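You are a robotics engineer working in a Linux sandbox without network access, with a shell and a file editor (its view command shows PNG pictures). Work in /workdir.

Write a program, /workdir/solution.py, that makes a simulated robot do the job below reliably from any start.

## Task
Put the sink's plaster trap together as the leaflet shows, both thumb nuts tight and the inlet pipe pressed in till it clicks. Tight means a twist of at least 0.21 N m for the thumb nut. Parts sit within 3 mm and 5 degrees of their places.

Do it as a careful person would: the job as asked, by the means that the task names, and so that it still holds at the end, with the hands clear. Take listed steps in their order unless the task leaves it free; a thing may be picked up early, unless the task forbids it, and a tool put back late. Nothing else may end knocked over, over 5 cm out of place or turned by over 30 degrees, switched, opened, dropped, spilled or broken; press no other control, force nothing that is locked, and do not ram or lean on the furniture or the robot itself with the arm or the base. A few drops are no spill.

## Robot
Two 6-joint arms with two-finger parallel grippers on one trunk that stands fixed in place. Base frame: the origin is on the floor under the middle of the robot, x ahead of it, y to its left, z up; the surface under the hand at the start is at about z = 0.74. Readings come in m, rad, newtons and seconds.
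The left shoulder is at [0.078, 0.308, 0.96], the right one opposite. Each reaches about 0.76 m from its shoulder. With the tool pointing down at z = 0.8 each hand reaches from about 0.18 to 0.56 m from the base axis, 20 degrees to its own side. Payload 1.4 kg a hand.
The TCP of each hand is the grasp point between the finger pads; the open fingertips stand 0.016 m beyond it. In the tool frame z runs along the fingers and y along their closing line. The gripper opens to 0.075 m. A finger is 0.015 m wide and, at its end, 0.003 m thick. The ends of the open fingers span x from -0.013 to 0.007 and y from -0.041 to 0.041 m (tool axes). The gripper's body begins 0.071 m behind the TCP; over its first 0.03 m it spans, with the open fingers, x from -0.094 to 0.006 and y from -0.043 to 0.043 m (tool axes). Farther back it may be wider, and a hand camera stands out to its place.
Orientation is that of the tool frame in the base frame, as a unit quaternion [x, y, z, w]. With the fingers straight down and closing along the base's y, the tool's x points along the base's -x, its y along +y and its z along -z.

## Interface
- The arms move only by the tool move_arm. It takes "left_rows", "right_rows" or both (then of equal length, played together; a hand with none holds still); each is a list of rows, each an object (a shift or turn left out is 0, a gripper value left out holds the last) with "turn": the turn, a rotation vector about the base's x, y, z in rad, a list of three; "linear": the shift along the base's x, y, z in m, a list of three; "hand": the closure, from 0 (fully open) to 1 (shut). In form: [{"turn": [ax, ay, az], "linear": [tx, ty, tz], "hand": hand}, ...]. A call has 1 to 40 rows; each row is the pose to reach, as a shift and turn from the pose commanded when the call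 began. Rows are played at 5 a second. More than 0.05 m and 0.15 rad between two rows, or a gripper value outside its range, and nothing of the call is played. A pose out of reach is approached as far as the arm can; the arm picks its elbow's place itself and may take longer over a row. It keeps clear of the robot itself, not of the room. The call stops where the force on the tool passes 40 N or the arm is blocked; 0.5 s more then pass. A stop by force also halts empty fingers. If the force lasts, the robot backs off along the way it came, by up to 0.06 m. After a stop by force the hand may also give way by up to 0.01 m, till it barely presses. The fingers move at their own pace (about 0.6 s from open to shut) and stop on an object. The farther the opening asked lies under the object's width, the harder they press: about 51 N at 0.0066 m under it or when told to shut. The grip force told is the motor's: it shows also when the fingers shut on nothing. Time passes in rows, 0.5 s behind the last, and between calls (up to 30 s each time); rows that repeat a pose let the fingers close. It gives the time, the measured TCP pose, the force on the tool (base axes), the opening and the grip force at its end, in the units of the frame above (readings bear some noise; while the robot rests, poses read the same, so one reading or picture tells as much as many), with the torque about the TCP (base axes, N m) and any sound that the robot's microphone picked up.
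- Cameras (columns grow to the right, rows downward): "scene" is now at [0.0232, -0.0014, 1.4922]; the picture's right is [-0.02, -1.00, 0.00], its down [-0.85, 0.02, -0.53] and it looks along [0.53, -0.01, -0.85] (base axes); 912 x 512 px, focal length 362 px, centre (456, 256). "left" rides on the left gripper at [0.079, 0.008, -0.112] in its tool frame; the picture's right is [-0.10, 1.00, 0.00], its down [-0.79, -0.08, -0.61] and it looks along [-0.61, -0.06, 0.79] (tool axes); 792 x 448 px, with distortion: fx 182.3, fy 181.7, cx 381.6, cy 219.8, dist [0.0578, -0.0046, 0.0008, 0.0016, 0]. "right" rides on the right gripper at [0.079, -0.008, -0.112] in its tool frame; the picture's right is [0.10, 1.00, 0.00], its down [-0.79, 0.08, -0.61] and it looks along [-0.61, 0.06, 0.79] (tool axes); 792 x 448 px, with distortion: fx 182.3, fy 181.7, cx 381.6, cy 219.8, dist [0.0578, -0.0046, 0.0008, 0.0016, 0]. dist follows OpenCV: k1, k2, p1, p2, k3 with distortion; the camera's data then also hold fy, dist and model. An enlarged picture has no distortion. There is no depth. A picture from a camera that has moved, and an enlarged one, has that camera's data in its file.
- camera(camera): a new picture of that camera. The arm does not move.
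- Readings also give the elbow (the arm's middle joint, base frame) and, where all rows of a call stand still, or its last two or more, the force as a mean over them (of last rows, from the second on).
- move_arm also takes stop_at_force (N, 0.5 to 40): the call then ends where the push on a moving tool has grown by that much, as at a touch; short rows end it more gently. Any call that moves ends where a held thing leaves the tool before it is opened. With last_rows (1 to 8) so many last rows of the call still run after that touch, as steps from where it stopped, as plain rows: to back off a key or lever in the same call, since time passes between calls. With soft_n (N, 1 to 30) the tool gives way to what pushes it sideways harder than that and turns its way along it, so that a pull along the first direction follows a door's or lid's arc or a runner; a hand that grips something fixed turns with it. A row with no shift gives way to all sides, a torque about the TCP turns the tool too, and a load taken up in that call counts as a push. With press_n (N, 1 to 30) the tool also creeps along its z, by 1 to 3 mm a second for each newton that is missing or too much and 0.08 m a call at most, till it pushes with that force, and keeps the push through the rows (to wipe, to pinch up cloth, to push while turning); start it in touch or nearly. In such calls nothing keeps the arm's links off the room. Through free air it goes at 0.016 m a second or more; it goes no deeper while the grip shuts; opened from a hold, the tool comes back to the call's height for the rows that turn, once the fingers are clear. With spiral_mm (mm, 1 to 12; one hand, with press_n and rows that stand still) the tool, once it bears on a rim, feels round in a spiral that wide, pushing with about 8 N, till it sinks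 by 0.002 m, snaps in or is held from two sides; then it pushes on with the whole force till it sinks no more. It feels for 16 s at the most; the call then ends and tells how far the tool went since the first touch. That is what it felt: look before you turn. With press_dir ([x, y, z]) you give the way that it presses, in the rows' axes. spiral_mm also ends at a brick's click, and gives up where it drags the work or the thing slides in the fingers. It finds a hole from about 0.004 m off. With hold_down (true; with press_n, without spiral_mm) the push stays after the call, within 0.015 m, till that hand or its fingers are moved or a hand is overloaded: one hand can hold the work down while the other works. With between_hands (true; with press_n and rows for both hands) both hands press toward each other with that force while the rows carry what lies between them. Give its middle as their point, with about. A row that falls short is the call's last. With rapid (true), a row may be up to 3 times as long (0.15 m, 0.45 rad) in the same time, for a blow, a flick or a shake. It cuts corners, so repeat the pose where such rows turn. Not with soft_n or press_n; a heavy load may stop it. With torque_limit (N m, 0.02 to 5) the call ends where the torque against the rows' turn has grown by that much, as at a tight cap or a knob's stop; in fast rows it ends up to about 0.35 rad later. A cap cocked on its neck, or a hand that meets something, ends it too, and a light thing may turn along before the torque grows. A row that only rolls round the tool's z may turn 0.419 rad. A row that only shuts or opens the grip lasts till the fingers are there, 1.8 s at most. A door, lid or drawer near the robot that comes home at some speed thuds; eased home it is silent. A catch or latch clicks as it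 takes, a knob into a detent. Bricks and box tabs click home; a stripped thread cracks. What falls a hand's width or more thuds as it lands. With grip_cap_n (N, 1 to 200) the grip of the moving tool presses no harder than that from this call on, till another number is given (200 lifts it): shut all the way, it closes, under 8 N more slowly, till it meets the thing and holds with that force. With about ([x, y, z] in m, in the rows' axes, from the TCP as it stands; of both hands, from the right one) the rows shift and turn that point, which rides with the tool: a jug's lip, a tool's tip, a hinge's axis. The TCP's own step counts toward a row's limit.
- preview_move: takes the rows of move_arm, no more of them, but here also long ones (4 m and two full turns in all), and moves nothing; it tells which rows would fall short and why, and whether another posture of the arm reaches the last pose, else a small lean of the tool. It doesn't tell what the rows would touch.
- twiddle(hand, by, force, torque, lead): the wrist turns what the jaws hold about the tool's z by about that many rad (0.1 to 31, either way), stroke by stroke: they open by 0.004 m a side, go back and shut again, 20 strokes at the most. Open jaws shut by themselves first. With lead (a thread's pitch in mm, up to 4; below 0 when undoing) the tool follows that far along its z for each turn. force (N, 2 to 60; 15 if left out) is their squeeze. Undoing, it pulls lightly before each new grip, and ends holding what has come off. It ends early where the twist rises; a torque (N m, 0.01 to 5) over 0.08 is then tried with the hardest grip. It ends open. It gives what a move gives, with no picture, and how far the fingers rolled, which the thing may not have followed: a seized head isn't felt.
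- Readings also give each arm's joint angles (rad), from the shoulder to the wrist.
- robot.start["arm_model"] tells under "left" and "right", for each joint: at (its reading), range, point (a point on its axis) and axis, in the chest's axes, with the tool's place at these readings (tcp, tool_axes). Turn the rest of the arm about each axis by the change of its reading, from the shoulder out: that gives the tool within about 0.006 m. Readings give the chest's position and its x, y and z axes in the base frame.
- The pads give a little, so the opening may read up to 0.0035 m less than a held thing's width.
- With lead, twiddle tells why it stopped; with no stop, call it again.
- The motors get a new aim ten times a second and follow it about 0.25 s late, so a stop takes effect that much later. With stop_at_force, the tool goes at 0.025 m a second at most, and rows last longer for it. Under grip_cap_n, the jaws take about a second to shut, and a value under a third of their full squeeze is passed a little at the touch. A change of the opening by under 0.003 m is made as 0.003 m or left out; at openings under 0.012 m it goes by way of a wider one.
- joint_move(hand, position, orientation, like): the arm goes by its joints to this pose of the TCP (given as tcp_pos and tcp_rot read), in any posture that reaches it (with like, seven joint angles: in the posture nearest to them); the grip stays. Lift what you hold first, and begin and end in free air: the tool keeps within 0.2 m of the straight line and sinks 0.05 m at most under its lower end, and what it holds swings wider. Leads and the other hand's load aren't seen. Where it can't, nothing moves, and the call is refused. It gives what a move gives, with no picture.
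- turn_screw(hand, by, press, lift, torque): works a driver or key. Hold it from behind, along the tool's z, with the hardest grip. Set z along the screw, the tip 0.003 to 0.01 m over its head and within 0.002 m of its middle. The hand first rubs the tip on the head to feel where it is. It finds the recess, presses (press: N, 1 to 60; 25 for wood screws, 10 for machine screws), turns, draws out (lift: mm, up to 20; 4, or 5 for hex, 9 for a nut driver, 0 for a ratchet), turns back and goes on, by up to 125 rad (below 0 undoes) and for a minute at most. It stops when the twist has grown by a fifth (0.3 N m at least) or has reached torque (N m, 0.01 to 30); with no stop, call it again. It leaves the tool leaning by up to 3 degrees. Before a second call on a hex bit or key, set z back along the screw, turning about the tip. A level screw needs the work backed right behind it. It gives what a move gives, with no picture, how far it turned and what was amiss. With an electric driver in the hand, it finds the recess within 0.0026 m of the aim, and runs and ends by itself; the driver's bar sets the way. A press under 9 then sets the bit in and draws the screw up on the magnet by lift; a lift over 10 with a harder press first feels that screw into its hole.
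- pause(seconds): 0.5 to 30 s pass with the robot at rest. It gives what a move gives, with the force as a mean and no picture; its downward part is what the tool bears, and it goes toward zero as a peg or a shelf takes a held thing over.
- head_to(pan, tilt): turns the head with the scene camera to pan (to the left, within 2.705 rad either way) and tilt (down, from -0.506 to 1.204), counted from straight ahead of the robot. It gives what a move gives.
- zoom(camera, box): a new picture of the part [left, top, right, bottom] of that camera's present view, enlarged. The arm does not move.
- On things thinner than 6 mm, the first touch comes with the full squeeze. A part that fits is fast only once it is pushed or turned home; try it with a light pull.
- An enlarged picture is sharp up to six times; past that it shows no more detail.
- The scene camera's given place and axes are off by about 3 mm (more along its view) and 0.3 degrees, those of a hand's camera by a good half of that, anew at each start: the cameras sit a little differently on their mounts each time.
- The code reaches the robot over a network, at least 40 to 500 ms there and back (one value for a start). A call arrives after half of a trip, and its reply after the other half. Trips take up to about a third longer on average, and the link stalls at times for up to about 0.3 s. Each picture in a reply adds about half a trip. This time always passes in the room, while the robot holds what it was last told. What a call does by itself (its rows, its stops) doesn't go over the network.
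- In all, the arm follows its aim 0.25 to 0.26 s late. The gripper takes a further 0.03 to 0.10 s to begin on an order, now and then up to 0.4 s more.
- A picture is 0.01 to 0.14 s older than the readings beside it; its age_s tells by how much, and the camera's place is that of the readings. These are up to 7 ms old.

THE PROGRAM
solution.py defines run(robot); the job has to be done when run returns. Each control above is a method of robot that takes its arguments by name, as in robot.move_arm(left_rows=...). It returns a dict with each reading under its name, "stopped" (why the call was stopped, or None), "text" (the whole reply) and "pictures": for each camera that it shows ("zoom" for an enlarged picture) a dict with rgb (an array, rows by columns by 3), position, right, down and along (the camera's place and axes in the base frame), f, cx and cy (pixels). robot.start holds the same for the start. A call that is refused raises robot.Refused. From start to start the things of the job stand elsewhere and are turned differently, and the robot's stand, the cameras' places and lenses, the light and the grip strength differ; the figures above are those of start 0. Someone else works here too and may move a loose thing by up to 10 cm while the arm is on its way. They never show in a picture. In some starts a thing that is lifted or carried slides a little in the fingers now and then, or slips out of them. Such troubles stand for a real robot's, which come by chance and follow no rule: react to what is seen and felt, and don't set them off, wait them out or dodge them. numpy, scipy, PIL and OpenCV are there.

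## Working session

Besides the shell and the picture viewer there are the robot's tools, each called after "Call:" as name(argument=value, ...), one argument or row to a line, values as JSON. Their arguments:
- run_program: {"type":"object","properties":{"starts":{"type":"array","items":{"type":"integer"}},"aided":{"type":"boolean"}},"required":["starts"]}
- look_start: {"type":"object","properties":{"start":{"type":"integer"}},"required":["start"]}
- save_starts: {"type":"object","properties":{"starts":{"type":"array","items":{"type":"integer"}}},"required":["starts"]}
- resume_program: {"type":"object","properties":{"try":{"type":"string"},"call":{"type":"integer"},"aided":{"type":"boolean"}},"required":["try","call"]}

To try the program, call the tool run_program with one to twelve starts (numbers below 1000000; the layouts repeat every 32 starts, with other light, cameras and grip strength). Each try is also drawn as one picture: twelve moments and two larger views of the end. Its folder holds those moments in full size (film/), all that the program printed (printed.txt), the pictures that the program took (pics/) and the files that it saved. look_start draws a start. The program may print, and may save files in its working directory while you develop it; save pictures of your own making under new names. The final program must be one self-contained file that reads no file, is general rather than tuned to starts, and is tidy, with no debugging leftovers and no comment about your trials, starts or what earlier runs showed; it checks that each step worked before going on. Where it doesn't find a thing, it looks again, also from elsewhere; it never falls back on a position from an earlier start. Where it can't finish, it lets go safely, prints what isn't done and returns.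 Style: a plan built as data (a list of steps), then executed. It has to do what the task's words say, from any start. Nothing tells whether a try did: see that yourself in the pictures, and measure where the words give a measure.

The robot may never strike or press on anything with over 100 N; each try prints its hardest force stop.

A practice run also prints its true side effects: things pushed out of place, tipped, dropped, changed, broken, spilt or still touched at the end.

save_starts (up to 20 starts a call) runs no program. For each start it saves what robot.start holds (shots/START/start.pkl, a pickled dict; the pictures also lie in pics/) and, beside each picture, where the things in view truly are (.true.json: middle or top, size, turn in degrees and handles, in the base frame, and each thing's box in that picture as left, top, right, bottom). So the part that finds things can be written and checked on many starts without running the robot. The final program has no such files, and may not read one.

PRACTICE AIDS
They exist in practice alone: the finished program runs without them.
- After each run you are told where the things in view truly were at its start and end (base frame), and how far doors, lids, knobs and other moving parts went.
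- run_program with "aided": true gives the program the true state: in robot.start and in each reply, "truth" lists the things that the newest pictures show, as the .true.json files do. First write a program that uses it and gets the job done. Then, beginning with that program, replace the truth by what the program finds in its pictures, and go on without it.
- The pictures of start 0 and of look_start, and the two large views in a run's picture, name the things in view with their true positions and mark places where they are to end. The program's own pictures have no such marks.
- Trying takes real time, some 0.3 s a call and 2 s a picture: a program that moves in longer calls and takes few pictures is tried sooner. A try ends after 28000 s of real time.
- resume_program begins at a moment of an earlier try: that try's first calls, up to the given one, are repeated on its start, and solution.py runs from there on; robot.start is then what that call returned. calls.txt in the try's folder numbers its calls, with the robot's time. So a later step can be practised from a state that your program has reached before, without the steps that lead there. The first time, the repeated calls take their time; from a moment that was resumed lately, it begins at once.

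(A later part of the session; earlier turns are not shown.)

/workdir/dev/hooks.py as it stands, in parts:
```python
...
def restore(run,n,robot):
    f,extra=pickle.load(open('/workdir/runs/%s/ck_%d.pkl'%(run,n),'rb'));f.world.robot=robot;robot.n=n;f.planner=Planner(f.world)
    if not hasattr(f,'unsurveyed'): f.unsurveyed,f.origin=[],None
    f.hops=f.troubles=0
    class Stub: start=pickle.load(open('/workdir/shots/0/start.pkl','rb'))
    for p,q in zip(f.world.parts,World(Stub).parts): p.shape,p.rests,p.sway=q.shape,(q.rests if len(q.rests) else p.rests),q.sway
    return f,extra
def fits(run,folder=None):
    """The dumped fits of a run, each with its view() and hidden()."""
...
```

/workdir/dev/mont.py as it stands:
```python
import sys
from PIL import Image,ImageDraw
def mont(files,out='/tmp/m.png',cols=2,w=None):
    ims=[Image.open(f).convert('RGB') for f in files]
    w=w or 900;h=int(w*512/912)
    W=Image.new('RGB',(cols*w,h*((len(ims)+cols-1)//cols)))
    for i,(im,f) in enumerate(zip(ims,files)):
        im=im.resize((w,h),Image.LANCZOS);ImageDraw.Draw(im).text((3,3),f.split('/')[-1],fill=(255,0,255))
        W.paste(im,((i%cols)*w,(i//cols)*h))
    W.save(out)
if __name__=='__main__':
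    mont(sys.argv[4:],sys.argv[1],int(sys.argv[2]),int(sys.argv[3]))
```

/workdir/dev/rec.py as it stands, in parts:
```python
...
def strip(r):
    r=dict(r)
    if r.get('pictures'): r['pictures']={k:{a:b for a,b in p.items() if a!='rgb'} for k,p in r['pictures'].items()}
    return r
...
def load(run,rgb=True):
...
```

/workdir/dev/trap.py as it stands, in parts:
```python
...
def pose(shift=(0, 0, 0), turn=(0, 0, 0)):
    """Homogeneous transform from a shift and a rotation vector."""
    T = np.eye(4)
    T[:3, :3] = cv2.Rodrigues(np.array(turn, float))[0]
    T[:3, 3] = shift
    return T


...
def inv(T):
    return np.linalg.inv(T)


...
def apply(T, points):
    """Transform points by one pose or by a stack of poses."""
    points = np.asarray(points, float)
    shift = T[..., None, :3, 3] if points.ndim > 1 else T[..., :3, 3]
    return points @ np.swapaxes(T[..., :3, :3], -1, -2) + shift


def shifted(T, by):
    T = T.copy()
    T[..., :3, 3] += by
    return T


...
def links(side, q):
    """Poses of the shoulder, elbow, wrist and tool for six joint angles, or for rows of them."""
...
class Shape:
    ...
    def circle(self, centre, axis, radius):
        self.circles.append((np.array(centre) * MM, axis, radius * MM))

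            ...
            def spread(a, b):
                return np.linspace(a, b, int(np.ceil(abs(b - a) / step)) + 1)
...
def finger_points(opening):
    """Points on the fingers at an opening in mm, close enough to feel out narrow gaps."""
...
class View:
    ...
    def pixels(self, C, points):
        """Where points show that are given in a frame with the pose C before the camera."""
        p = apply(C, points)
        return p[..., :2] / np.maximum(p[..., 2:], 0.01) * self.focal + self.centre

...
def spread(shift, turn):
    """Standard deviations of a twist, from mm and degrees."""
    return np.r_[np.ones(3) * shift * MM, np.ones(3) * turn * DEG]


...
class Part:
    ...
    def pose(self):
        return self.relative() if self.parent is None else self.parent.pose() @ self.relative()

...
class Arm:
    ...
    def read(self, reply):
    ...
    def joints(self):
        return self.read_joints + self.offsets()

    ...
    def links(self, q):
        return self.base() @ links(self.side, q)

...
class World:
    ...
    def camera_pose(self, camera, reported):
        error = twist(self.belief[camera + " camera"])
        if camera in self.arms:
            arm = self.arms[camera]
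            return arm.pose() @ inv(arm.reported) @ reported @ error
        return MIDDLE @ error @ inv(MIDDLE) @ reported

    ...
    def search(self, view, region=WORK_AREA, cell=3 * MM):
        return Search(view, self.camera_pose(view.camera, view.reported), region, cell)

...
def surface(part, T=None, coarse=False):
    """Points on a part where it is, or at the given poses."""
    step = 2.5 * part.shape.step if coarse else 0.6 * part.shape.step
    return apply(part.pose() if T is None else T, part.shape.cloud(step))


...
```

View /tmp/m.jpg

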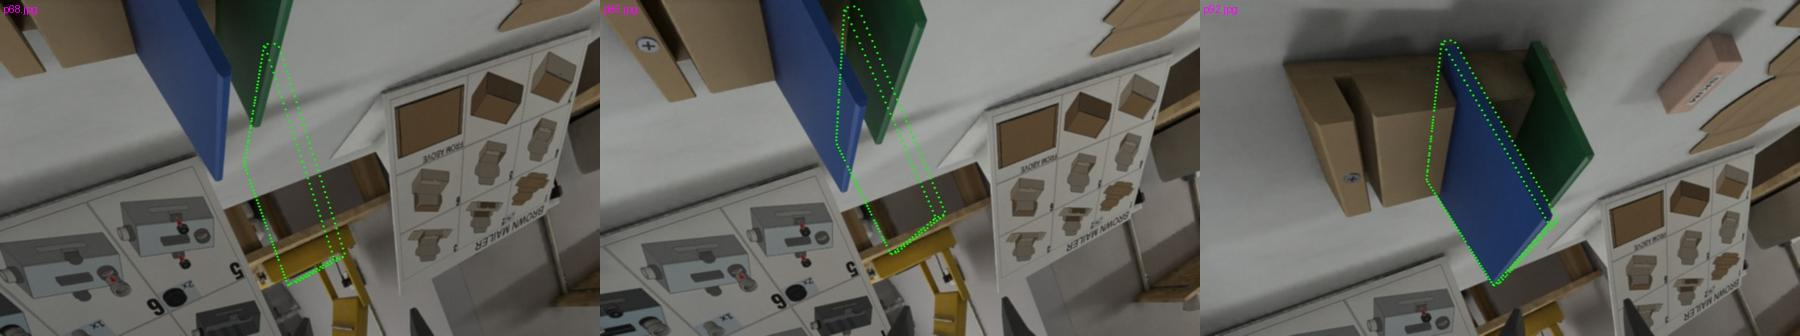

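```bash
cd /workdir/dev; python3 mont.py /tmp/m.jpg 3 600 ../runs/036_start43/z0.jpg ../runs/036_start43/w0.jpg ../runs/036_start43/film/$(ls ../runs/036_start43/film | tail -1) 2>&1 | tail -1; python3 -c "
import json
for f in ('088_zoom','089_left'): print(json.load(open('../runs/036_start43/pics/%s.json'%f)))" | cut -c1-400
```

```text
{'position': [0.6549, 0.172, 0.8274], 'right': [0.8863, 0.3922, 0.2463], 'down': [-0.2898, 0.0549, 0.9555], 'along': [0.3612, -0.9182, 0.1624], 'f': 431.6, 'cx': 476.2, 'cy': 468.8, 'age_s': 0.016}
{'position': [0.6564, 0.1716, 0.8297], 'right': [0.8845, 0.3928, 0.252], 'down': [-0.2966, 0.0564, 0.9533], 'along': [0.3603, -0.9179, 0.1664], 'f': 182.3, 'cx': 381.6, 'cy': 219.8, 'fy': 181.7, 'dist': [0.0578, -0.0046, 0.0008, 0.0016, 0], 'model': 'radial', 'age_s': 0.023}
```

View /tmp/m.jpg

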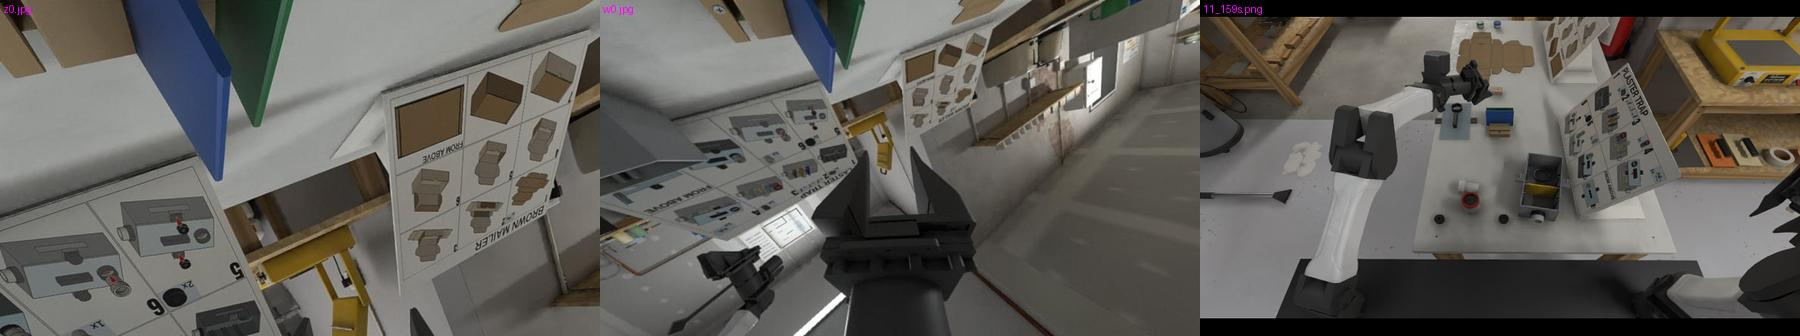

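```bash
cd /workdir/dev; python3 - <<'EOF'
import hooks,rec,numpy as np
from trap import *
from scipy.optimize import least_squares
F=hooks.fits('035_start43')
d=[f for f in F if f['n']==68][0];v=d['view']()
P=np.array([(.705,.047,.822),(.705,-.047,.822),(.74,-.047,.802)]);U=np.array([(224,72),(220,180),(258,127)])*792/600
def res(x): return np.r_[(v.pixels(inv(shifted(d['cam'],x[:3])@pose(turn=x[3:])),P)-U).ravel(),x[3:]*100]
s=least_squares(res,np.zeros(6));print(s.x/spread(1,1),s.fun)
f,_=hooks.restore('035_start43',64-1,type('R',(),{})()) if 0 else (None,None)
import glob;print(sorted(glob.glob('../runs/035_start43/ck_*'))[:30])
EOF
grep -n "offsets" ../runs/035_start43/log.txt
```

```text
[21.6  1.  62.8 -2.9  0.6  2. ] [-0.5 -0.5 -1.9 -3.3  2.8  4.3 -5.1  1.   3.5]
['../runs/035_start43/ck_100.pkl', '../runs/035_start43/ck_123.pkl', '../runs/035_start43/ck_138.pkl', '../runs/035_start43/ck_158.pkl', '../runs/035_start43/ck_172.pkl', '../runs/035_start43/ck_18.pkl', '../runs/035_start43/ck_194.pkl', '../runs/035_start43/ck_214.pkl', '../runs/035_start43/ck_225.pkl', '../runs/035_start43/ck_248.pkl', '../runs/035_start43/ck_41.pkl', '../runs/035_start43/ck_423.pkl', '../runs/035_start43/ck_438.pkl', '../runs/035_start43/ck_605.pkl', '../runs/035_start43/ck_621.pkl', '../runs/035_start43/ck_63.pkl', '../runs/035_start43/ck_643.pkl', '../runs/035_start43/ck_74.pkl', '../runs/035_start43/ck_81.pkl', '../runs/035_start43/ck_88.pkl']
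36:offsets [-0.2  0.1  0.3 -5.2 -0.6  0.1] base [-20.3   5.   -0.7   0.   -0.    0.1]
43:offsets [-0.1  0.4  0.5  1.9 -0.2 -2. ] base [10.   1.3 -0.2 -0.   0.   0. ]
```

```bash
cd /workdir/dev; python3 - <<'EOF'
import hooks,rec,numpy as np,cv2
from trap import *
from PIL import Image
f,_=hooks.restore('035_start43',63,type('R',(),{})());w=f.world;a=w.arms['left']
L=rec.load('/workdir/runs/035_start43');a.read(L[67][2])
im=np.array(Image.open('../runs/036_start43/film/11_159s.png').convert('RGB'));print(im.shape)
lens=w.lenses['scene'];C=inv(w.camera_pose('scene',w.mounts['scene']));k=im.shape[1]/912
def px(P):
    p=apply(C,P);return (p[:,:2]/p[:,2:]*lens['f']+(lens['cx'],lens['cy']))*k+(0,(im.shape[0]-512*k)/2)
big=cv2.resize(im,None,fx=3,fy=3,interpolation=cv2.INTER_CUBIC)
*fr,T=a.links(a.joints())
for u in px(np.array([x[:3,3] for x in fr]+[T[:3,3]])): cv2.circle(big,tuple((u*3).astype(int)),7,(255,0,0),2)
for u in px(apply(T,finger_points(45))): cv2.circle(big,tuple((u*3).astype(int)),1,(0,255,0),-1)
for u in px(surface(w.weirs[0],coarse=True)): cv2.circle(big,tuple((u*3).astype(int)),1,(255,0,255),-1)
h,wd=big.shape[:2];Image.fromarray(big[:int(h*.6),int(wd*.15):int(wd*.6)]).save('/tmp/m.jpg')
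EOF
```

```text
(400, 640, 3)
```

View /tmp/m.jpg

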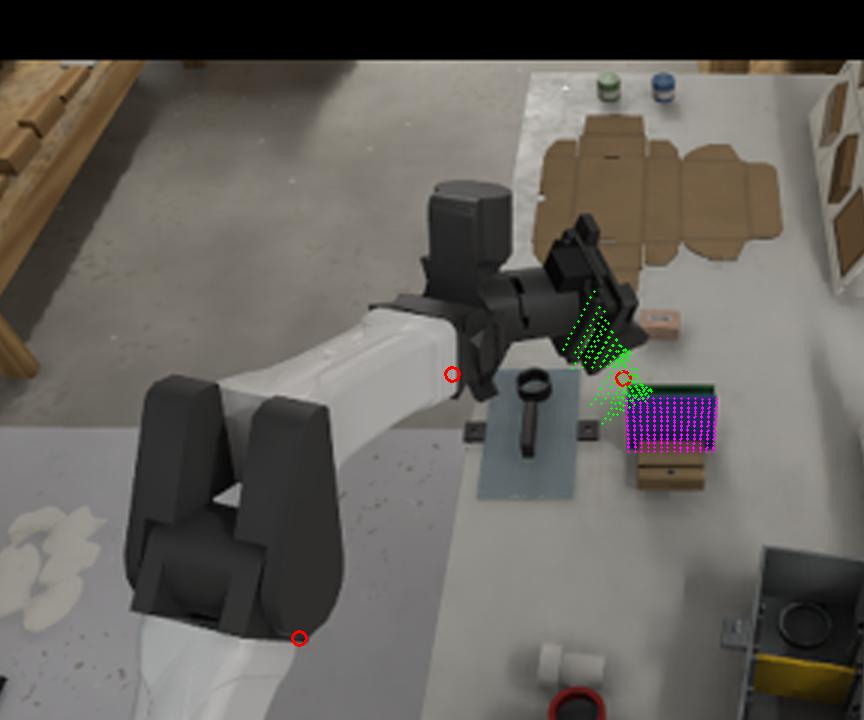

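```bash
cd /workdir/dev
python3 - <<'EOF'
import re,glob,rec,numpy as np
rows=[]
for p in sorted(glob.glob('/workdir/runs/03[2-5]_*/log.txt')):
    run=p.split('/')[-2]
    try: L=rec.load('/workdir/runs/'+run)
    except Exception: continue
    if len(open('/workdir/runs/'+run+'/calls.txt').readlines())!=len(L)-1: continue
    txt=open(p).read();bases=re.findall(r'base \[ *(\S+) +(\S+)',txt);seen={};sect=''
    for l in txt.splitlines():
        s=l.strip()
        if re.fullmatch('[A-Z_]+',s): sect=s
        m=re.search(r'\. #(\d+) (left|right) (.*): sup (\S+) shown (\S+) d \[(.*)\] r (\S+)',s)
        if m and sect=='TAKE':
            n=int(m.group(1));k=n
            while 't' not in L[k][2]: k-=1
            e=L[k][2][m.group(2)+'_joint angles'][3]*57.3
            if e<44:
                b=bases[m.group(2)=='right'] if len(bases)>1 else ('?','?')
                seen.setdefault(n,[e,run[:3]+'_'+run[9:],n,m.group(2)[0],m.group(3).split()[0],b[0]]).append('%s(%s)'%(m.group(4),','.join('%.0f'%float(x) for x in m.group(6).split())))
    rows+=seen.values()
for r in sorted(rows): print('%.0f'%r[0],*r[1:])
EOF
```

```text
25 034_34 116 l green -1.2 0.50(4,-3,1) 0.52(5,-4,1)
25 034_34 122 l green -1.2 0.53(1,-2,1)
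26 035_43 68 l blue -20.3 0.22(2,0,-3) 0.32(-18,-10,-1) 0.37(-20,-72,2) 0.34(-19,-4,-14)
26 034_34 127 l green -1.2 0.54(1,2,2)
26 034_11 80 l blue -20.9 0.35(5,5,-4) 0.78(16,-5,-0)
26 035_66 90 l green 3.9 0.61(3,-3,-0)
27 034_38 142 l green 8.8 0.52(2,2,-1)
28 035_43 85 l blue -20.3 0.16(2,-3,0) 0.29(-4,-3,1) 0.21(-14,-6,4) 0.31(-16,2,4)
28 034_38 147 l green 8.8 0.61(2,1,1)
29 034_38 127 l green 8.8 0.51(4,5,-1)
30 034_11 75 l blue -20.9 0.68(4,1,-7)
30 034_38 132 l green 8.8 0.57(2,2,-1)
30 035_66 96 l green 3.9 0.60(0,-2,-0)
30 035_75 121 l blue -22.6 0.42(0,-3,8) 0.42(-0,-1,8)
30 034_11 88 r blue 7.7 0.69(-12,9,0)
31 035_43 222 l lid -20.3 0.28(2,1,2) 0.49(11,-1,-0)
31 035_70 168 r second -3.3 0.77(-1,2,4)
31 034_38 225 r second 2.3 0.73(1,3,4)
31 035_66 98 l green 3.9 0.60(-0,0,1)
33 035_70 108 l green 5.2 0.58(0,2,0)
33 035_70 171 r second -3.3 0.69(-1,2,2)
34 035_43 218 l lid -20.3 0.50(5,-0,-2)
34 034_43 97 l blue -20.4 0.60(4,4,-1)
34 034_38 227 r second 2.3 0.72(-0,1,1)
34 034_43 101 l blue -20.4 0.64(5,2,0)
34 032_11 99 l blue -20.8 0.67(2,4,-2)
35 032_6 104 l green 0.6 0.55(-0,1,-2)
36 035_70 104 l green 5.2 0.59(4,-1,-3)
36 032_6 102 l green 0.6 0.48(2,0,-2) 0.53(5,-3,-2)
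36 035_75 124 l blue -22.6 0.12(2,0,3) 0.54(10,2,3)
37 032_11 48 l yellow -20.8 0.54(4,2,1)
37 032_2 84 l blue -10.9 0.68(0,0,-0)
37 032_2 127 l green -10.9 0.59(2,-0,0)
37 035_43 175 r green 10. 0.51(3,-3,1)
37 035_43 179 r green 10. 0.60(2,0,1)
37 032_2 125 l green -10.9 0.49(1,2,2) 0.53(3,-1,1)
38 032_2 82 l blue -10.9 0.66(2,-1,1)
38 034_11 93 r blue 7.7 0.68(-4,2,3)
38 034_43 50 l yellow -20.4 0.56(3,2,0)
38 035_35 516 r pipe -16. 0.59(2,1,-3)
39 032_11 97 l blue -20.8 0.69(-1,4,-3)
39 032_11 46 l yellow -20.8 0.56(7,2,1)
39 032_11 118 l blue -20.8 0.27(1,4,-4) 0.24(7,3,-6) 0.25(10,-9,-6)
40 035_70 82 l blue 5.2 0.63(2,6,1)
40 035_43 114 l blue -20.3 0.58(-2,-4,-1)
40 034_47 341 r second -5. 0.71(0,0,-2)
40 035_75 131 l blue -22.6 0.61(0,5,-3)
40 034_11 48 l yellow -20.9 0.47(6,4,6) 0.47(6,4,6)
40 034_43 47 l yellow -20.4 0.53(6,-1,-1)
41 035_35 518 r pipe -16. 0.59(-0,-0,-1)
41 033_2 84 l blue -10.7 0.63(1,-1,0)
41 035_43 144 r blue 10. 0.52(0,-1,1)
41 035_43 142 r blue 10. 0.54(4,2,-2)
41 035_43 254 r first 10. 0.74(-2,3,3)
41 032_11 91 l blue -20.8 0.42(-2,3,-3) 0.52(4,-5,-4)
42 035_75 49 l yellow -22.6 0.59(5,2,-0)
42 032_11 107 l blue -20.8 0.69(-2,2,-4)
42 035_75 133 l blue -22.6 0.64(2,3,-1)
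42 032_11 109 l blue -20.8 0.70(1,2,-2)
42 035_66 69 l blue 3.9 0.64(0,-1,0)
42 032_11 120 l blue -20.8 0.25(0,-0,-2) 0.25(5,-2,-2) 0.25(5,-2,-2)
42 035_70 335 r first -3.3 0.77(0,2,5)
42 032_11 126 l blue -20.8 0.27(-0,3,-3) 0.21(4,2,-4) 0.24(4,2,-4)
43 032_11 128 l blue -20.8 0.25(1,3,-2) 0.22(2,6,-2) 0.26(6,-0,-1)
43 032_6 81 l blue 0.6 0.61(1,2,-4)
43 035_75 52 l yellow -22.6 0.56(2,-0,-1)
43 035_43 116 l blue -20.3 0.71(-1,-3,-1)
43 034_38 105 l blue 8.8 0.67(3,2,0)
43 033_2 86 l blue -10.7 0.77(0,-1,0)
43 035_66 72 l blue 3.9 0.69(1,1,1)
43 035_70 84 l blue 5.2 0.75(2,1,-3)
43 034_11 51 l yellow -20.9 0.54(2,1,-4)
43 034_38 397 r first 2.3 0.70(0,2,4)
43 034_43 63 l yellow -20.4 0.65(-0,0,-1)
43 035_43 71 l blue -20.3 0.24(-6,-6,-6) 0.73(24,9,-3)
44 032_11 55 l yellow -20.8 0.57(1,1,-1)
44 035_43 92 l blue -20.3 0.61(-1,0,-2)
```

```bash
cd /workdir/dev; cat calib.py; cat rec.py | head -45
```

```text
"""Hand-camera fits of things that still stand where they started, against the truth."""
import hooks,rec,json,sys
from trap import *
np.set_printoptions(precision=1,suppress=True,linewidth=170)
def truths(start):
    T=json.load(open('/workdir/shots/%d/pics/000_scene.true.json'%start));T=T['things'] if isinstance(T,dict) else T;out={}
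    for t in T:
        c,y=t['centre'],t['yaw']*DEG
        if t['name']=='trap tank': out['tank']=on_table(*c[:2],y)@pose((-.0135,0,0))
        if 'weir' in t['name']: out[t['name'].split(' ',1)[1]]=shifted(on_table(*c[:2],y),Z*.006)
        if t['name']=='trap lid': out['lid']=on_table(*c[:2],y)
    return out
def data(run,upto):
    start=int(run.split('start')[1]);tr=truths(start);L=rec.load('/workdir/runs/'+run);out={}
    for d in hooks.fits(run):
        if d['camera']=='scene' or d['n']>upto.get(d['part'],0) or d['support']<.4: continue
        side=d['camera'];r=L[d['n']][2];p=list(r['pictures'].values())[0]
        k=d['n']
        while side+'_tcp_pos' not in L[k][2]: k-=1
        r=L[k][2];tool=pose(r[side+'_tcp_pos'],Rotation.from_quat(r[side+'_tcp_rot']).as_rotvec())
        mount=inv(tool)@from_axes(*(p[key] for key in ("right","down","along","position")))
        P=tr[d['part']];est=d['cam']@d['C']
        if 'weir' in d['part'] and P[:3,0]@est[:3,0]<0: P=P@spin(Z,np.pi)
        out[d['n'],d['part']]=dict(n=d['n'],side=side,part=d['part'],q=inverse(side,tool)[0],mount=mount,C=d['C'],P=P,mid=d['shape'].middle)
    return list(out.values())
def residual(o,dq,cam=np.zeros(6),base=np.zeros(6)):
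    T=twist(base)@forward(o['side'],o['q']+dq)@o['mount']@twist(cam)@o['C']
    return np.r_[(apply(T,o['mid'])-apply(o['P'],o['mid']))/MM,Rotation.from_matrix(T[:3,:3]@o['P'][:3,:3].T).as_rotvec()/DEG]
"""Recording and replaying proxies for the robot."""
import pickle,glob,os,numpy as np
from PIL import Image
def strip(r):
    r=dict(r)
    if r.get('pictures'): r['pictures']={k:{a:b for a,b in p.items() if a!='rgb'} for k,p in r['pictures'].items()}
    return r
class Recorder:
    def __init__(s,robot):
        s.robot=robot;s.start=robot.start;s.Refused=robot.Refused;s.f=open('rec.pkl','wb');s.n=0
        pickle.dump(('start',{},strip(robot.start)),s.f)
    def __getattr__(s,name):
        def call(**kw):
            try: r=getattr(s.robot,name)(**kw)
            except s.Refused as e:
                pickle.dump((name,kw,{'refused':str(e)}),s.f);s.f.flush();s.n+=1;raise
            pickle.dump((name,kw,strip(r)),s.f);s.f.flush();s.n+=1;s.last=r
            return r
        return call
def load(run,rgb=True):
    out=[];f=open(run+'/rec.pkl','rb')
    while True:
        try: out.append(pickle.load(f))
        except EOFError: break
    files=[f for f in sorted(glob.glob(run+'/pics/*.png'),key=lambda f:int(os.path.basename(f).split('_')[0])) if '/000_' not in f]
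    need=[p for n,kw,r in out[1:] for p in (r.get('pictures') or {}).values()]
    for p,f in zip(need[::-1],files[::-1]): p['file']=f
    return out
def rgb(p): return np.array(Image.open(p['file']).convert('RGB'))
def filled(r):
    r=dict(r)
    if r.get('pictures'): r['pictures']={k:dict(p,rgb=rgb(p)) if 'file' in p else p for k,p in r['pictures'].items()}
    return r
class Replay:
    """Serves the recorded replies in order; raises StopIteration where the calls part."""
    Refused=RuntimeError
    def __init__(s,run):
        s.L=load('/workdir/runs/'+run);s.k=0;s.n=0;s.start=dict(s.L[0][2])
        if s.start.get('pictures'): s.start['pictures']={c:dict(p,rgb=np.zeros((512,912,3) if c in('scene','zoom') else (448,792,3),np.uint8)) for c,p in s.start['pictures'].items()}
    def __getattr__(s,name):
        def call(**kw):
            s.k+=1;s.n+=1
            if s.k>=len(s.L) or s.L[s.k][0]!=name: raise StopIteration('%d: %s'%(s.n,name))
            return filled(s.L[s.k][2])
        return call
```

```bash
cd /workdir; ls; wc -l src/*.py
```

```text
dev
pics
runs
shots
solution.py
src
start0
  163 src/a_geometry.py
  271 src/b_shapes.py
  220 src/c_vision.py
  109 src/d_belief.py
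  208 src/e_arm.py
  289 src/f_world.py
  425 src/g_plan.py
  385 src/h_job.py
 2070 total
```

```bash
cd /workdir; cat src/h_job.py
```

```text
# ---------------------------------------------------------------- skills

THREAD_START, PITCH, FLAT = 6 * MM, 1 * MM, 45
SNUG, TIGHT = 0.18, 0.37
CLICKS = {"click", "snap"}
MOST_HOPS, MOST_TROUBLES = 16, 8


class Fitter:
    """Carries out steps: looks, plans one hop, makes it, and looks again."""

    def __init__(self, robot):
        self.world = World(robot)
        self.planner, self.tank = Planner(self.world), self.world.tank
        self.unsurveyed = list(self.world.arms.values())
        self.origin = None
        self.hops = self.troubles = 0

    # ---- moving and looking

    def begin(self):
        """Park the arms, and find the tank, the weirs and what stands fast round them."""
        world = self.world
        for arm in world.arms.values():
            arm.go([tucked(arm.joints()), PARK])
        world.turn_head(0.0, 1.0)
        view = world.overview()
        for parts in ([self.tank], world.weirs):
            world.locate(view, parts)
            if not any(part.known() for part in parts):
                self.hunt(parts[0])
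        world.find_fixtures(world.wide_view())
        world.locate(view, [part for part in world.loose_parts if not part.known()])
        world.find_table(view)

    def travel(self, arm, goal, opening=None):
        arm.go(self.planner.path(arm, goal, opening or arm.opening), opening=opening)

    def rise(self, arm, height):
        """Draw the hand up as far as it reaches; a stretched arm draws it in a little as well."""
        tools = np.array([shifted(arm.target(), Z * up) for up in np.linspace(0, height, 11)])
        elbow, wrist = arm.links(arm.joints())[1:3, :3, 3]
        inward = (elbow - wrist) * (1, 1, 0) / np.linalg.norm(elbow - wrist)
        tools = shifted(tools, np.clip(10 * MM - arm.reach(tools)[1], 0, 0.02)[:, None] * inward)
        _, spare, room = arm.reach(tools)
        within, arm.trim = np.cumprod((spare > 2 * MM) & (room > 0.02))[1:].sum(), np.zeros(3)
        if within:
            arm.slide(tools[within], free=False)

    def hover(self, arm, point, distances, roll=0.0):
        """Bring the hand to where its camera looks at a point."""
        tools = np.array([pose(point) @ hold_at((0, 0, 0), heading, lean) @ pose(-Z * back)
                          for heading, lean, back in product(range(0, 360, 15), range(0, 61, 10), distances)])
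        cost = self.planner.terrain().grasp_cost(arm, shifted(tools, -Z * 0.04), 0.04, 0.04)
        q = arm.reach(tools)[0]
        cost += 10 * np.linalg.norm(tools[:, :3, 3] - point, axis=1) + 3 * np.abs(q[:, 5] - roll)
        if not np.isfinite(cost).any():
            raise Trouble(f"the {arm.side} hand finds no place to look from")
        self.travel(arm, q[cost.argmin()], 0.04)

    def survey(self, arm):
        """Two looks at the tank from well above it, which show how the arm's joints are set."""
        for roll in (-0.6, 0.6):
            self.hover(arm, self.tank.middle(), (0.14, 0.18, 0.22), roll)
            if not any(self.world.look(arm.side, [self.world.face(self.tank)], margin=0.04)):
                raise Trouble(f"the {arm.side} hand's camera does not show the tank")

    def hunt(self, part):
        """Look for a part from elsewhere: with the hands' cameras, at one patch of the table after another.
        Until the table is mapped, the hands stay high."""
        for arm, y in zip(self.world.arms.values(), (0.17, -0.2)):
            for x in (0.33, 0.5, 0.65):
                if self.world.table:
                    self.hover(arm, np.array([x, y, TABLE]), (0.22, 0.26, 0.3))
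                else:
                    arm.go([tucked([0.4])])
                patch = np.array([(x - 0.14, y - 0.22), (x + 0.14, y + 0.22)])
                view = self.world.picture(arm.side, np.array(list(product(*patch.T, [TABLE]))))
                self.world.find(self.world.search(view, patch), part)
                if part.known():
                    break
            self.travel(arm, PARK)
            if part.known():
                return
        raise Trouble(f"the {part.name} is nowhere to be seen")

    def sight(self, arm, needed, also=(), margin=0.012):
        """Measure parts with the hand's camera. Of the needed ones the first must show; it may hide the others."""
        for part, shows in zip(needed, self.world.look(arm.side, [*needed, *also], margin)):
            if shows is False or (shows is None and part is needed[0]):
                raise Trouble(f"the {part.name} is not where it was")

    def guides(self):
        """The parts that show where the seats are."""
        return list(dict.fromkeys([self.world.face(self.tank), self.tank]))

    # ---- carrying

    def grips(self, arm, part, skew=0.0):
        """Whether the fingers have stopped at the part's width."""
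        return -3.5 * MM < arm.opening + MM - self.planner.handlings[part.name].width < (3.5 + skew / 2) * MM

    def check_grip(self, arm):
        if not self.grips(arm, arm.held):
            part, arm.held = arm.held, None
            part.lose()
            raise Trouble(f"the {part.name} is not in the fingers")

    def take(self, hop):
        arm, part, how = hop.arm, hop.part, hop.grasp

        def grip_pose(height):
            return shifted(part.steadied() @ how.take, Z * height)

        self.travel(arm, arm.solve(grip_pose(APPROACH)), self.planner.handlings[part.name].width + how.play)
        part.loosen()
        self.sight(arm, [self.world.face(part)], margin=0.025)
        arm.settle(grip_pose(0.02), 4 * MM)
        self.sight(arm, [self.world.face(part)])
        arm.settle(grip_pose(0), 3 * MM)
        if gap(arm.pose(), grip_pose(0))[0] > 7 * MM:
            raise Trouble(f"the fingers do not get round the {part.name}")
        taken = inv(arm.pose()) @ part.steadied()
        arm.grip(0)
        if not self.grips(arm, part, how.skew):
            raise Trouble(f"the fingers miss the {part.name}")
        arm.held = part
        part.put(arm.pose() @ shifted(inv(how.hold), (apply(taken @ how.take, PAD) - PAD) * (1, 0, 1)),
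                 gripped(2 + how.skew / 15, 3 + how.skew / 4), arm, PAD)

    def lift(self, arm, height):
        self.rise(arm, height)
        self.check_grip(arm)
        self.sight(arm, [arm.held])

    def release(self, arm, T, deviations, parent=None):
        """Open the fingers and note that the part is left at T."""
        part, arm.held = arm.held, None
        arm.grip(self.planner.handlings[part.name].width + RELEASE_PLAY)
        part.put(T, deviations, parent)

    def set_down(self, arm, goal):
        part, lift = arm.held, self.planner.handlings[arm.held.name].lift

        def tool_at(height):
            return shifted(goal, Z * height) @ inv(part.relative())

        self.travel(arm, arm.solve(tool_at(lift)))
        self.check_grip(arm)
        self.world.look(arm.side, [part])
        arm.slide(tool_at(-2 * MM), 0.008, free=False)
        if arm.error()[2] < -9 * MM:
            raise Trouble(f"the {part.name} does not come down to the table")
        self.release(arm, goal, loose(3, 3))
        self.rise(arm, lift)

    def drag(self, arm, goal):
        self.rise(arm, 3 * MM)
        arm.slide(shifted(goal, Z * 3 * MM) @ inv(self.tank.relative()), 0.01, free=False)
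        arm.slide(goal @ inv(self.tank.relative()), free=False)
        self.release(arm, goal, loose(6, 4))
        self.rise(arm, 0.045)

    # ---- fitting

    def height(self, step):
        """How far the step's part is above its seat."""
        return (inv(self.tank.pose()) @ step.part.pose())[2, 3] - step.seat[2, 3]

    def tool_over(self, hop, height, turn=0.0):
        """The tool's pose with the held part at a height above its seat, turned clockwise by some degrees."""
        goal = shifted(hop.goal, Z * (height + hop.step.seat[2, 3] - hop.goal[2, 3]))
        return self.tank.pose() @ goal @ spin(Z, -turn * DEG) @ inv(hop.part.relative())

    def enter(self, hop):
        """Bring the held part into the mouth of its seat; a nut is turned on by half a turn."""
        arm, part, step = hop.arm, hop.part, hop.step
        turn = -90 * (step.fasten == "screw")
        self.travel(arm, arm.solve(self.tool_over(hop, step.hover, turn)))
        self.check_grip(arm)
        self.sight(arm, [part, self.world.face(self.tank)])
        for attempt in range(4):
            arm.slide(self.tool_over(hop, step.mouth + 7 * MM, turn), free=False)
            self.sight(arm, [part], self.guides())
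            self.world.look("scene", [part] + self.guides())
            heights = step.mouth + np.r_[np.linspace(6, -6, 12), np.linspace(-6, -14, 8)] * MM
            arm.shake([self.tool_over(hop, max(height, -4 * MM), turn) for height in heights], 0.6 + 0.2 * attempt)
            if turn:
                arm.bear([self.tool_over(hop, THREAD_START, turn * (1 - 2 * share)) for share in eased(15)],
                         3, part.middle())
            elif step.inside < self.height(step) < step.mouth - 3 * MM:
                arm.take_up(Z)
                arm.shake([arm.target()] * 4, 0.8)
            self.check_grip(arm)
            if self.height(step) < step.inside:
                return
            self.rise(arm, 0.025)
        raise Trouble(f"the {part.name} does not go in")

    def lower(self, hop):
        arm, step, drop = hop.arm, hop.step, hop.goal[2, 3] - hop.step.seat[2, 3]
        arm.slide(self.tool_over(hop, drop - 2 * MM), 0.008, free=False)
        stuck = self.height(step) > drop + 6 * MM
        self.release(arm, self.tank.pose() @ shifted(hop.goal, Z * (stuck * self.height(step) - drop)),
                     spread((0.7, 0.7, 1.5 + 4 * stuck), 0.7), self.tank)
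        self.rise(arm, max(step.hover - drop - 0.03, 0.035))

    def stroke(self, arm, nut, stops, force, limit):
        """Roll the open fingers back round a nut, grip it and turn it on from stop to stop (degrees) till the
        twist passes a limit, bearing down so that the tank stays put. Returns the last twist and stop."""
        def tool(roll):
            top = apply(nut.pose(), Z * NUT_HEIGHT * MM)
            out = top - arm.links(PARK)[0, :3, 3]
            return hold_at(top / MM, np.arctan2(out[1], out[0]) / DEG - roll, 0)

        def rolls(start, end, pace):
            return [tool(start + (end - start) * share) for share in eased(abs(end - start) / pace)]

        arm.bear(rolls(arm.roll(), stops[0], 15), 0, nut.middle())
        self.tank.put(self.tank.pose(), loose(1.5, 4), pivot=nut.middle())
        self.world.belief.doubt(nut.name, spread((0, 0, 0.7), 0))
        self.sight(arm, [self.world.lid], [nut])
        arm.slide(tool(stops[0]), free=False)
        arm.grip(0)
        if not self.grips(arm, nut):
            raise Trouble(f"the fingers miss the {nut.name}")
        point = between(nut.pose(), self.tank.pose(), 0.25)[:3, 3]
        arm.bear([tool(stops[0])] * 4, np.linspace(0.25, 1, 4) * force, point)
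        for start, stop in zip(stops, stops[1:]):
            twist = arm.roll_torque(arm.bear(rolls(start, stop, 12), force, point))
            if twist > limit:
                break
        nut.local[2, 3] = max(nut.local[2, 3] - (stop - stops[0]) / 360 * PITCH, (RIM + LID_THICKNESS) * MM)
        arm.bear([arm.pose()] * 3, np.linspace(0.6, 0, 3) * force, point)
        arm.grip(0.044)
        return twist, stop

    def screw(self, hop):
        """Run a nut down in long strokes, then take it by its flats till two short ones in a row are hard."""
        arm, nut, step = hop.arm, hop.part, hop.step
        self.release(arm, self.tank.pose() @ shifted(hop.goal, Z * self.height(step)),
                     spread((0.3, 0.3, 1), 0.3), self.tank)
        twist, stop, tight = 0.0, 0, 0
        for _ in range(30):
            if twist < SNUG:
                pace, force = (30, 10) if self.height(step) < 3.5 * MM else (60, 4)
                twist, stop = self.stroke(arm, nut, np.arange(-90, 91, pace), force, SNUG)
            else:
                twist, stop = self.stroke(arm, nut, stop % FLAT + np.arange(-FLAT, 1, 7.5), 24, TIGHT)
                tight = tight + 1 if twist > TIGHT else 0
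            if tight == 2:
                step.done = True
                return self.rise(arm, 0.03)
        raise Trouble(f"the {nut.name} does not get tight")

    def press(self, hop):
        """Push harder and harder till the part is heard to click."""
        arm, part, step = hop.arm, hop.part, hop.step
        for force in (5, 12, 18, 22, 26, 30, 34):
            arm.bear([self.tool_over(hop, self.height(step) - MM)] * 4, force, part.middle())
            step.done = bool(CLICKS & set(self.world.sounds))
            if step.done:
                break
        arm.bear([arm.pose()] * 3, np.linspace(0.6, 0, 3) * force, part.middle())
        self.release(arm, self.tank.pose() @ hop.goal, spread((1, 1, 3), 2), self.tank)
        self.rise(arm, 0.035)
        if not step.done:
            raise Trouble(f"the {part.name} does not click")

    # ---- one step

    def make(self, hop):
        arm, part, step = hop.arm, hop.part, hop.step
        entered = step and step.entered()
        if arm.held is not part:
            self.origin = None if part.parent else part.steadied()
            self.take(hop)
            if part is self.tank:
                return self.drag(arm, hop.goal)
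            if not entered:
                self.lift(arm, step.hover if self.origin is None and step else self.planner.handlings[part.name].lift)
        if not step:
            return self.set_down(arm, hop.goal)
        self.world.sounds.clear()
        if entered:
            hop.goal = hop.goal @ spin(Z, yaw_of(inv(self.tank.pose() @ hop.goal) @ part.pose()))
        else:
            self.enter(hop)
        getattr(self, step.fasten)(hop)

    def inspect(self, step):
        """See in a close picture how high a part is over its seat, or that it is not there at all."""
        world, part = self.world, step.part
        view = world.picture("scene", surface(self.tank, coarse=True), 0.03)
        for guide in self.guides():
            if guide is not part:
                world.measure(view, guide)
        felt = self.height(step)
        seat = self.tank.pose() @ step.seat @ spin(Z, yaw_of(inv(step.seat) @ part.relative()))

        def support_at(height):
            part.put(shifted(seat, Z * height), spread((0.7, 0.7, 1.2), 0.7), self.tank)
            fit = world.fit(view, part)
            return fit.support if fit and fit.shown > 0.1 else SEEN

        heights = np.r_[felt, np.arange(0, step.mouth + 6 * MM, 3 * MM)]
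        if support_at(max(heights, key=lambda height: support_at(height) + 0.15 * (height == felt))) < GONE:
            return part.lose()
        step.done = step.fasten == "lower" and self.height(step) < 3.5 * MM

    def withdraw(self, keep):
        """Park the arms. Unless told to keep it, a hand first puts back what it holds."""
        for arm in self.world.arms.values():
            if arm.held:
                with suppress(Trouble):
                    self.check_grip(arm)
            if arm.held is self.tank:
                self.release(arm, self.tank.pose(), loose(6, 4))
            elif arm.held and self.origin is None:
                self.release(arm, arm.held.pose(), spread(3, 4), self.tank)
            elif arm.held:
                self.rise(arm, 0.1)
                if not keep:
                    self.set_down(arm, self.origin)
            if np.abs(arm.joints() - PARK).max() > 0.1:
                if not arm.held:
                    arm.grip(min(arm.opening + 0.012, FULL_OPENING))
                    self.rise(arm, 0.05)
                self.travel(arm, PARK)

    def review(self, steps):
        """Look at the table and the tank, and strike off the steps that are done."""
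        self.world.take_stock()
        if not self.tank.known():
            self.hunt(self.tank)
        for step in list(steps):
            if step.part.parent is self.tank and not step.done:
                self.inspect(step)
            if step.done:
                print(f"Done: {step.name}.")
                steps.remove(step)
                self.hops = self.troubles = 0

    def advance(self, steps):
        """Make the next hop towards the steps that are due; the later ones have a say in where things are put."""
        while self.unsurveyed:
            self.survey(self.unsurveyed[0])
            self.travel(self.unsurveyed.pop(0), PARK)
        self.planner.easiest_first(steps)
        part = steps[0].part
        if not part.known() or (part.parent is None and self.troubles == MOST_TROUBLES // 2):
            self.hunt(part)
        hop = self.planner.next_hop(steps)
        self.planner.failures.append(hop)
        self.make(hop)
        self.planner.failures.pop()
        self.travel(hop.arm, PARK)

    def carry_out(self, steps):
        """Work till the list of steps is empty, or till one of them has taken too many tries."""
        while steps:
            if self.hops == MOST_HOPS or self.troubles == MOST_TROUBLES:
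                raise Trouble("too many tries")
            self.hops += 1
            try:
                self.withdraw(keep=self.troubles % 2)
                self.review(steps)
                if steps:
                    self.advance(steps)
            except Trouble as trouble:
                print(f"Trying again: {trouble}.")
                self.troubles += 1


def run(robot):
    fitter = Fitter(robot)
    steps = assembly(fitter.world)
    try:
        fitter.begin()
        fitter.carry_out(steps)
    except (Trouble, robot.Refused) as trouble:
        print(f"Stopping: {trouble}.")
        with suppress(Trouble, robot.Refused):
            fitter.withdraw(keep=False)
    print("Not done: " + "; ".join(step.name for step in steps) if steps else "The trap is put together.")
```

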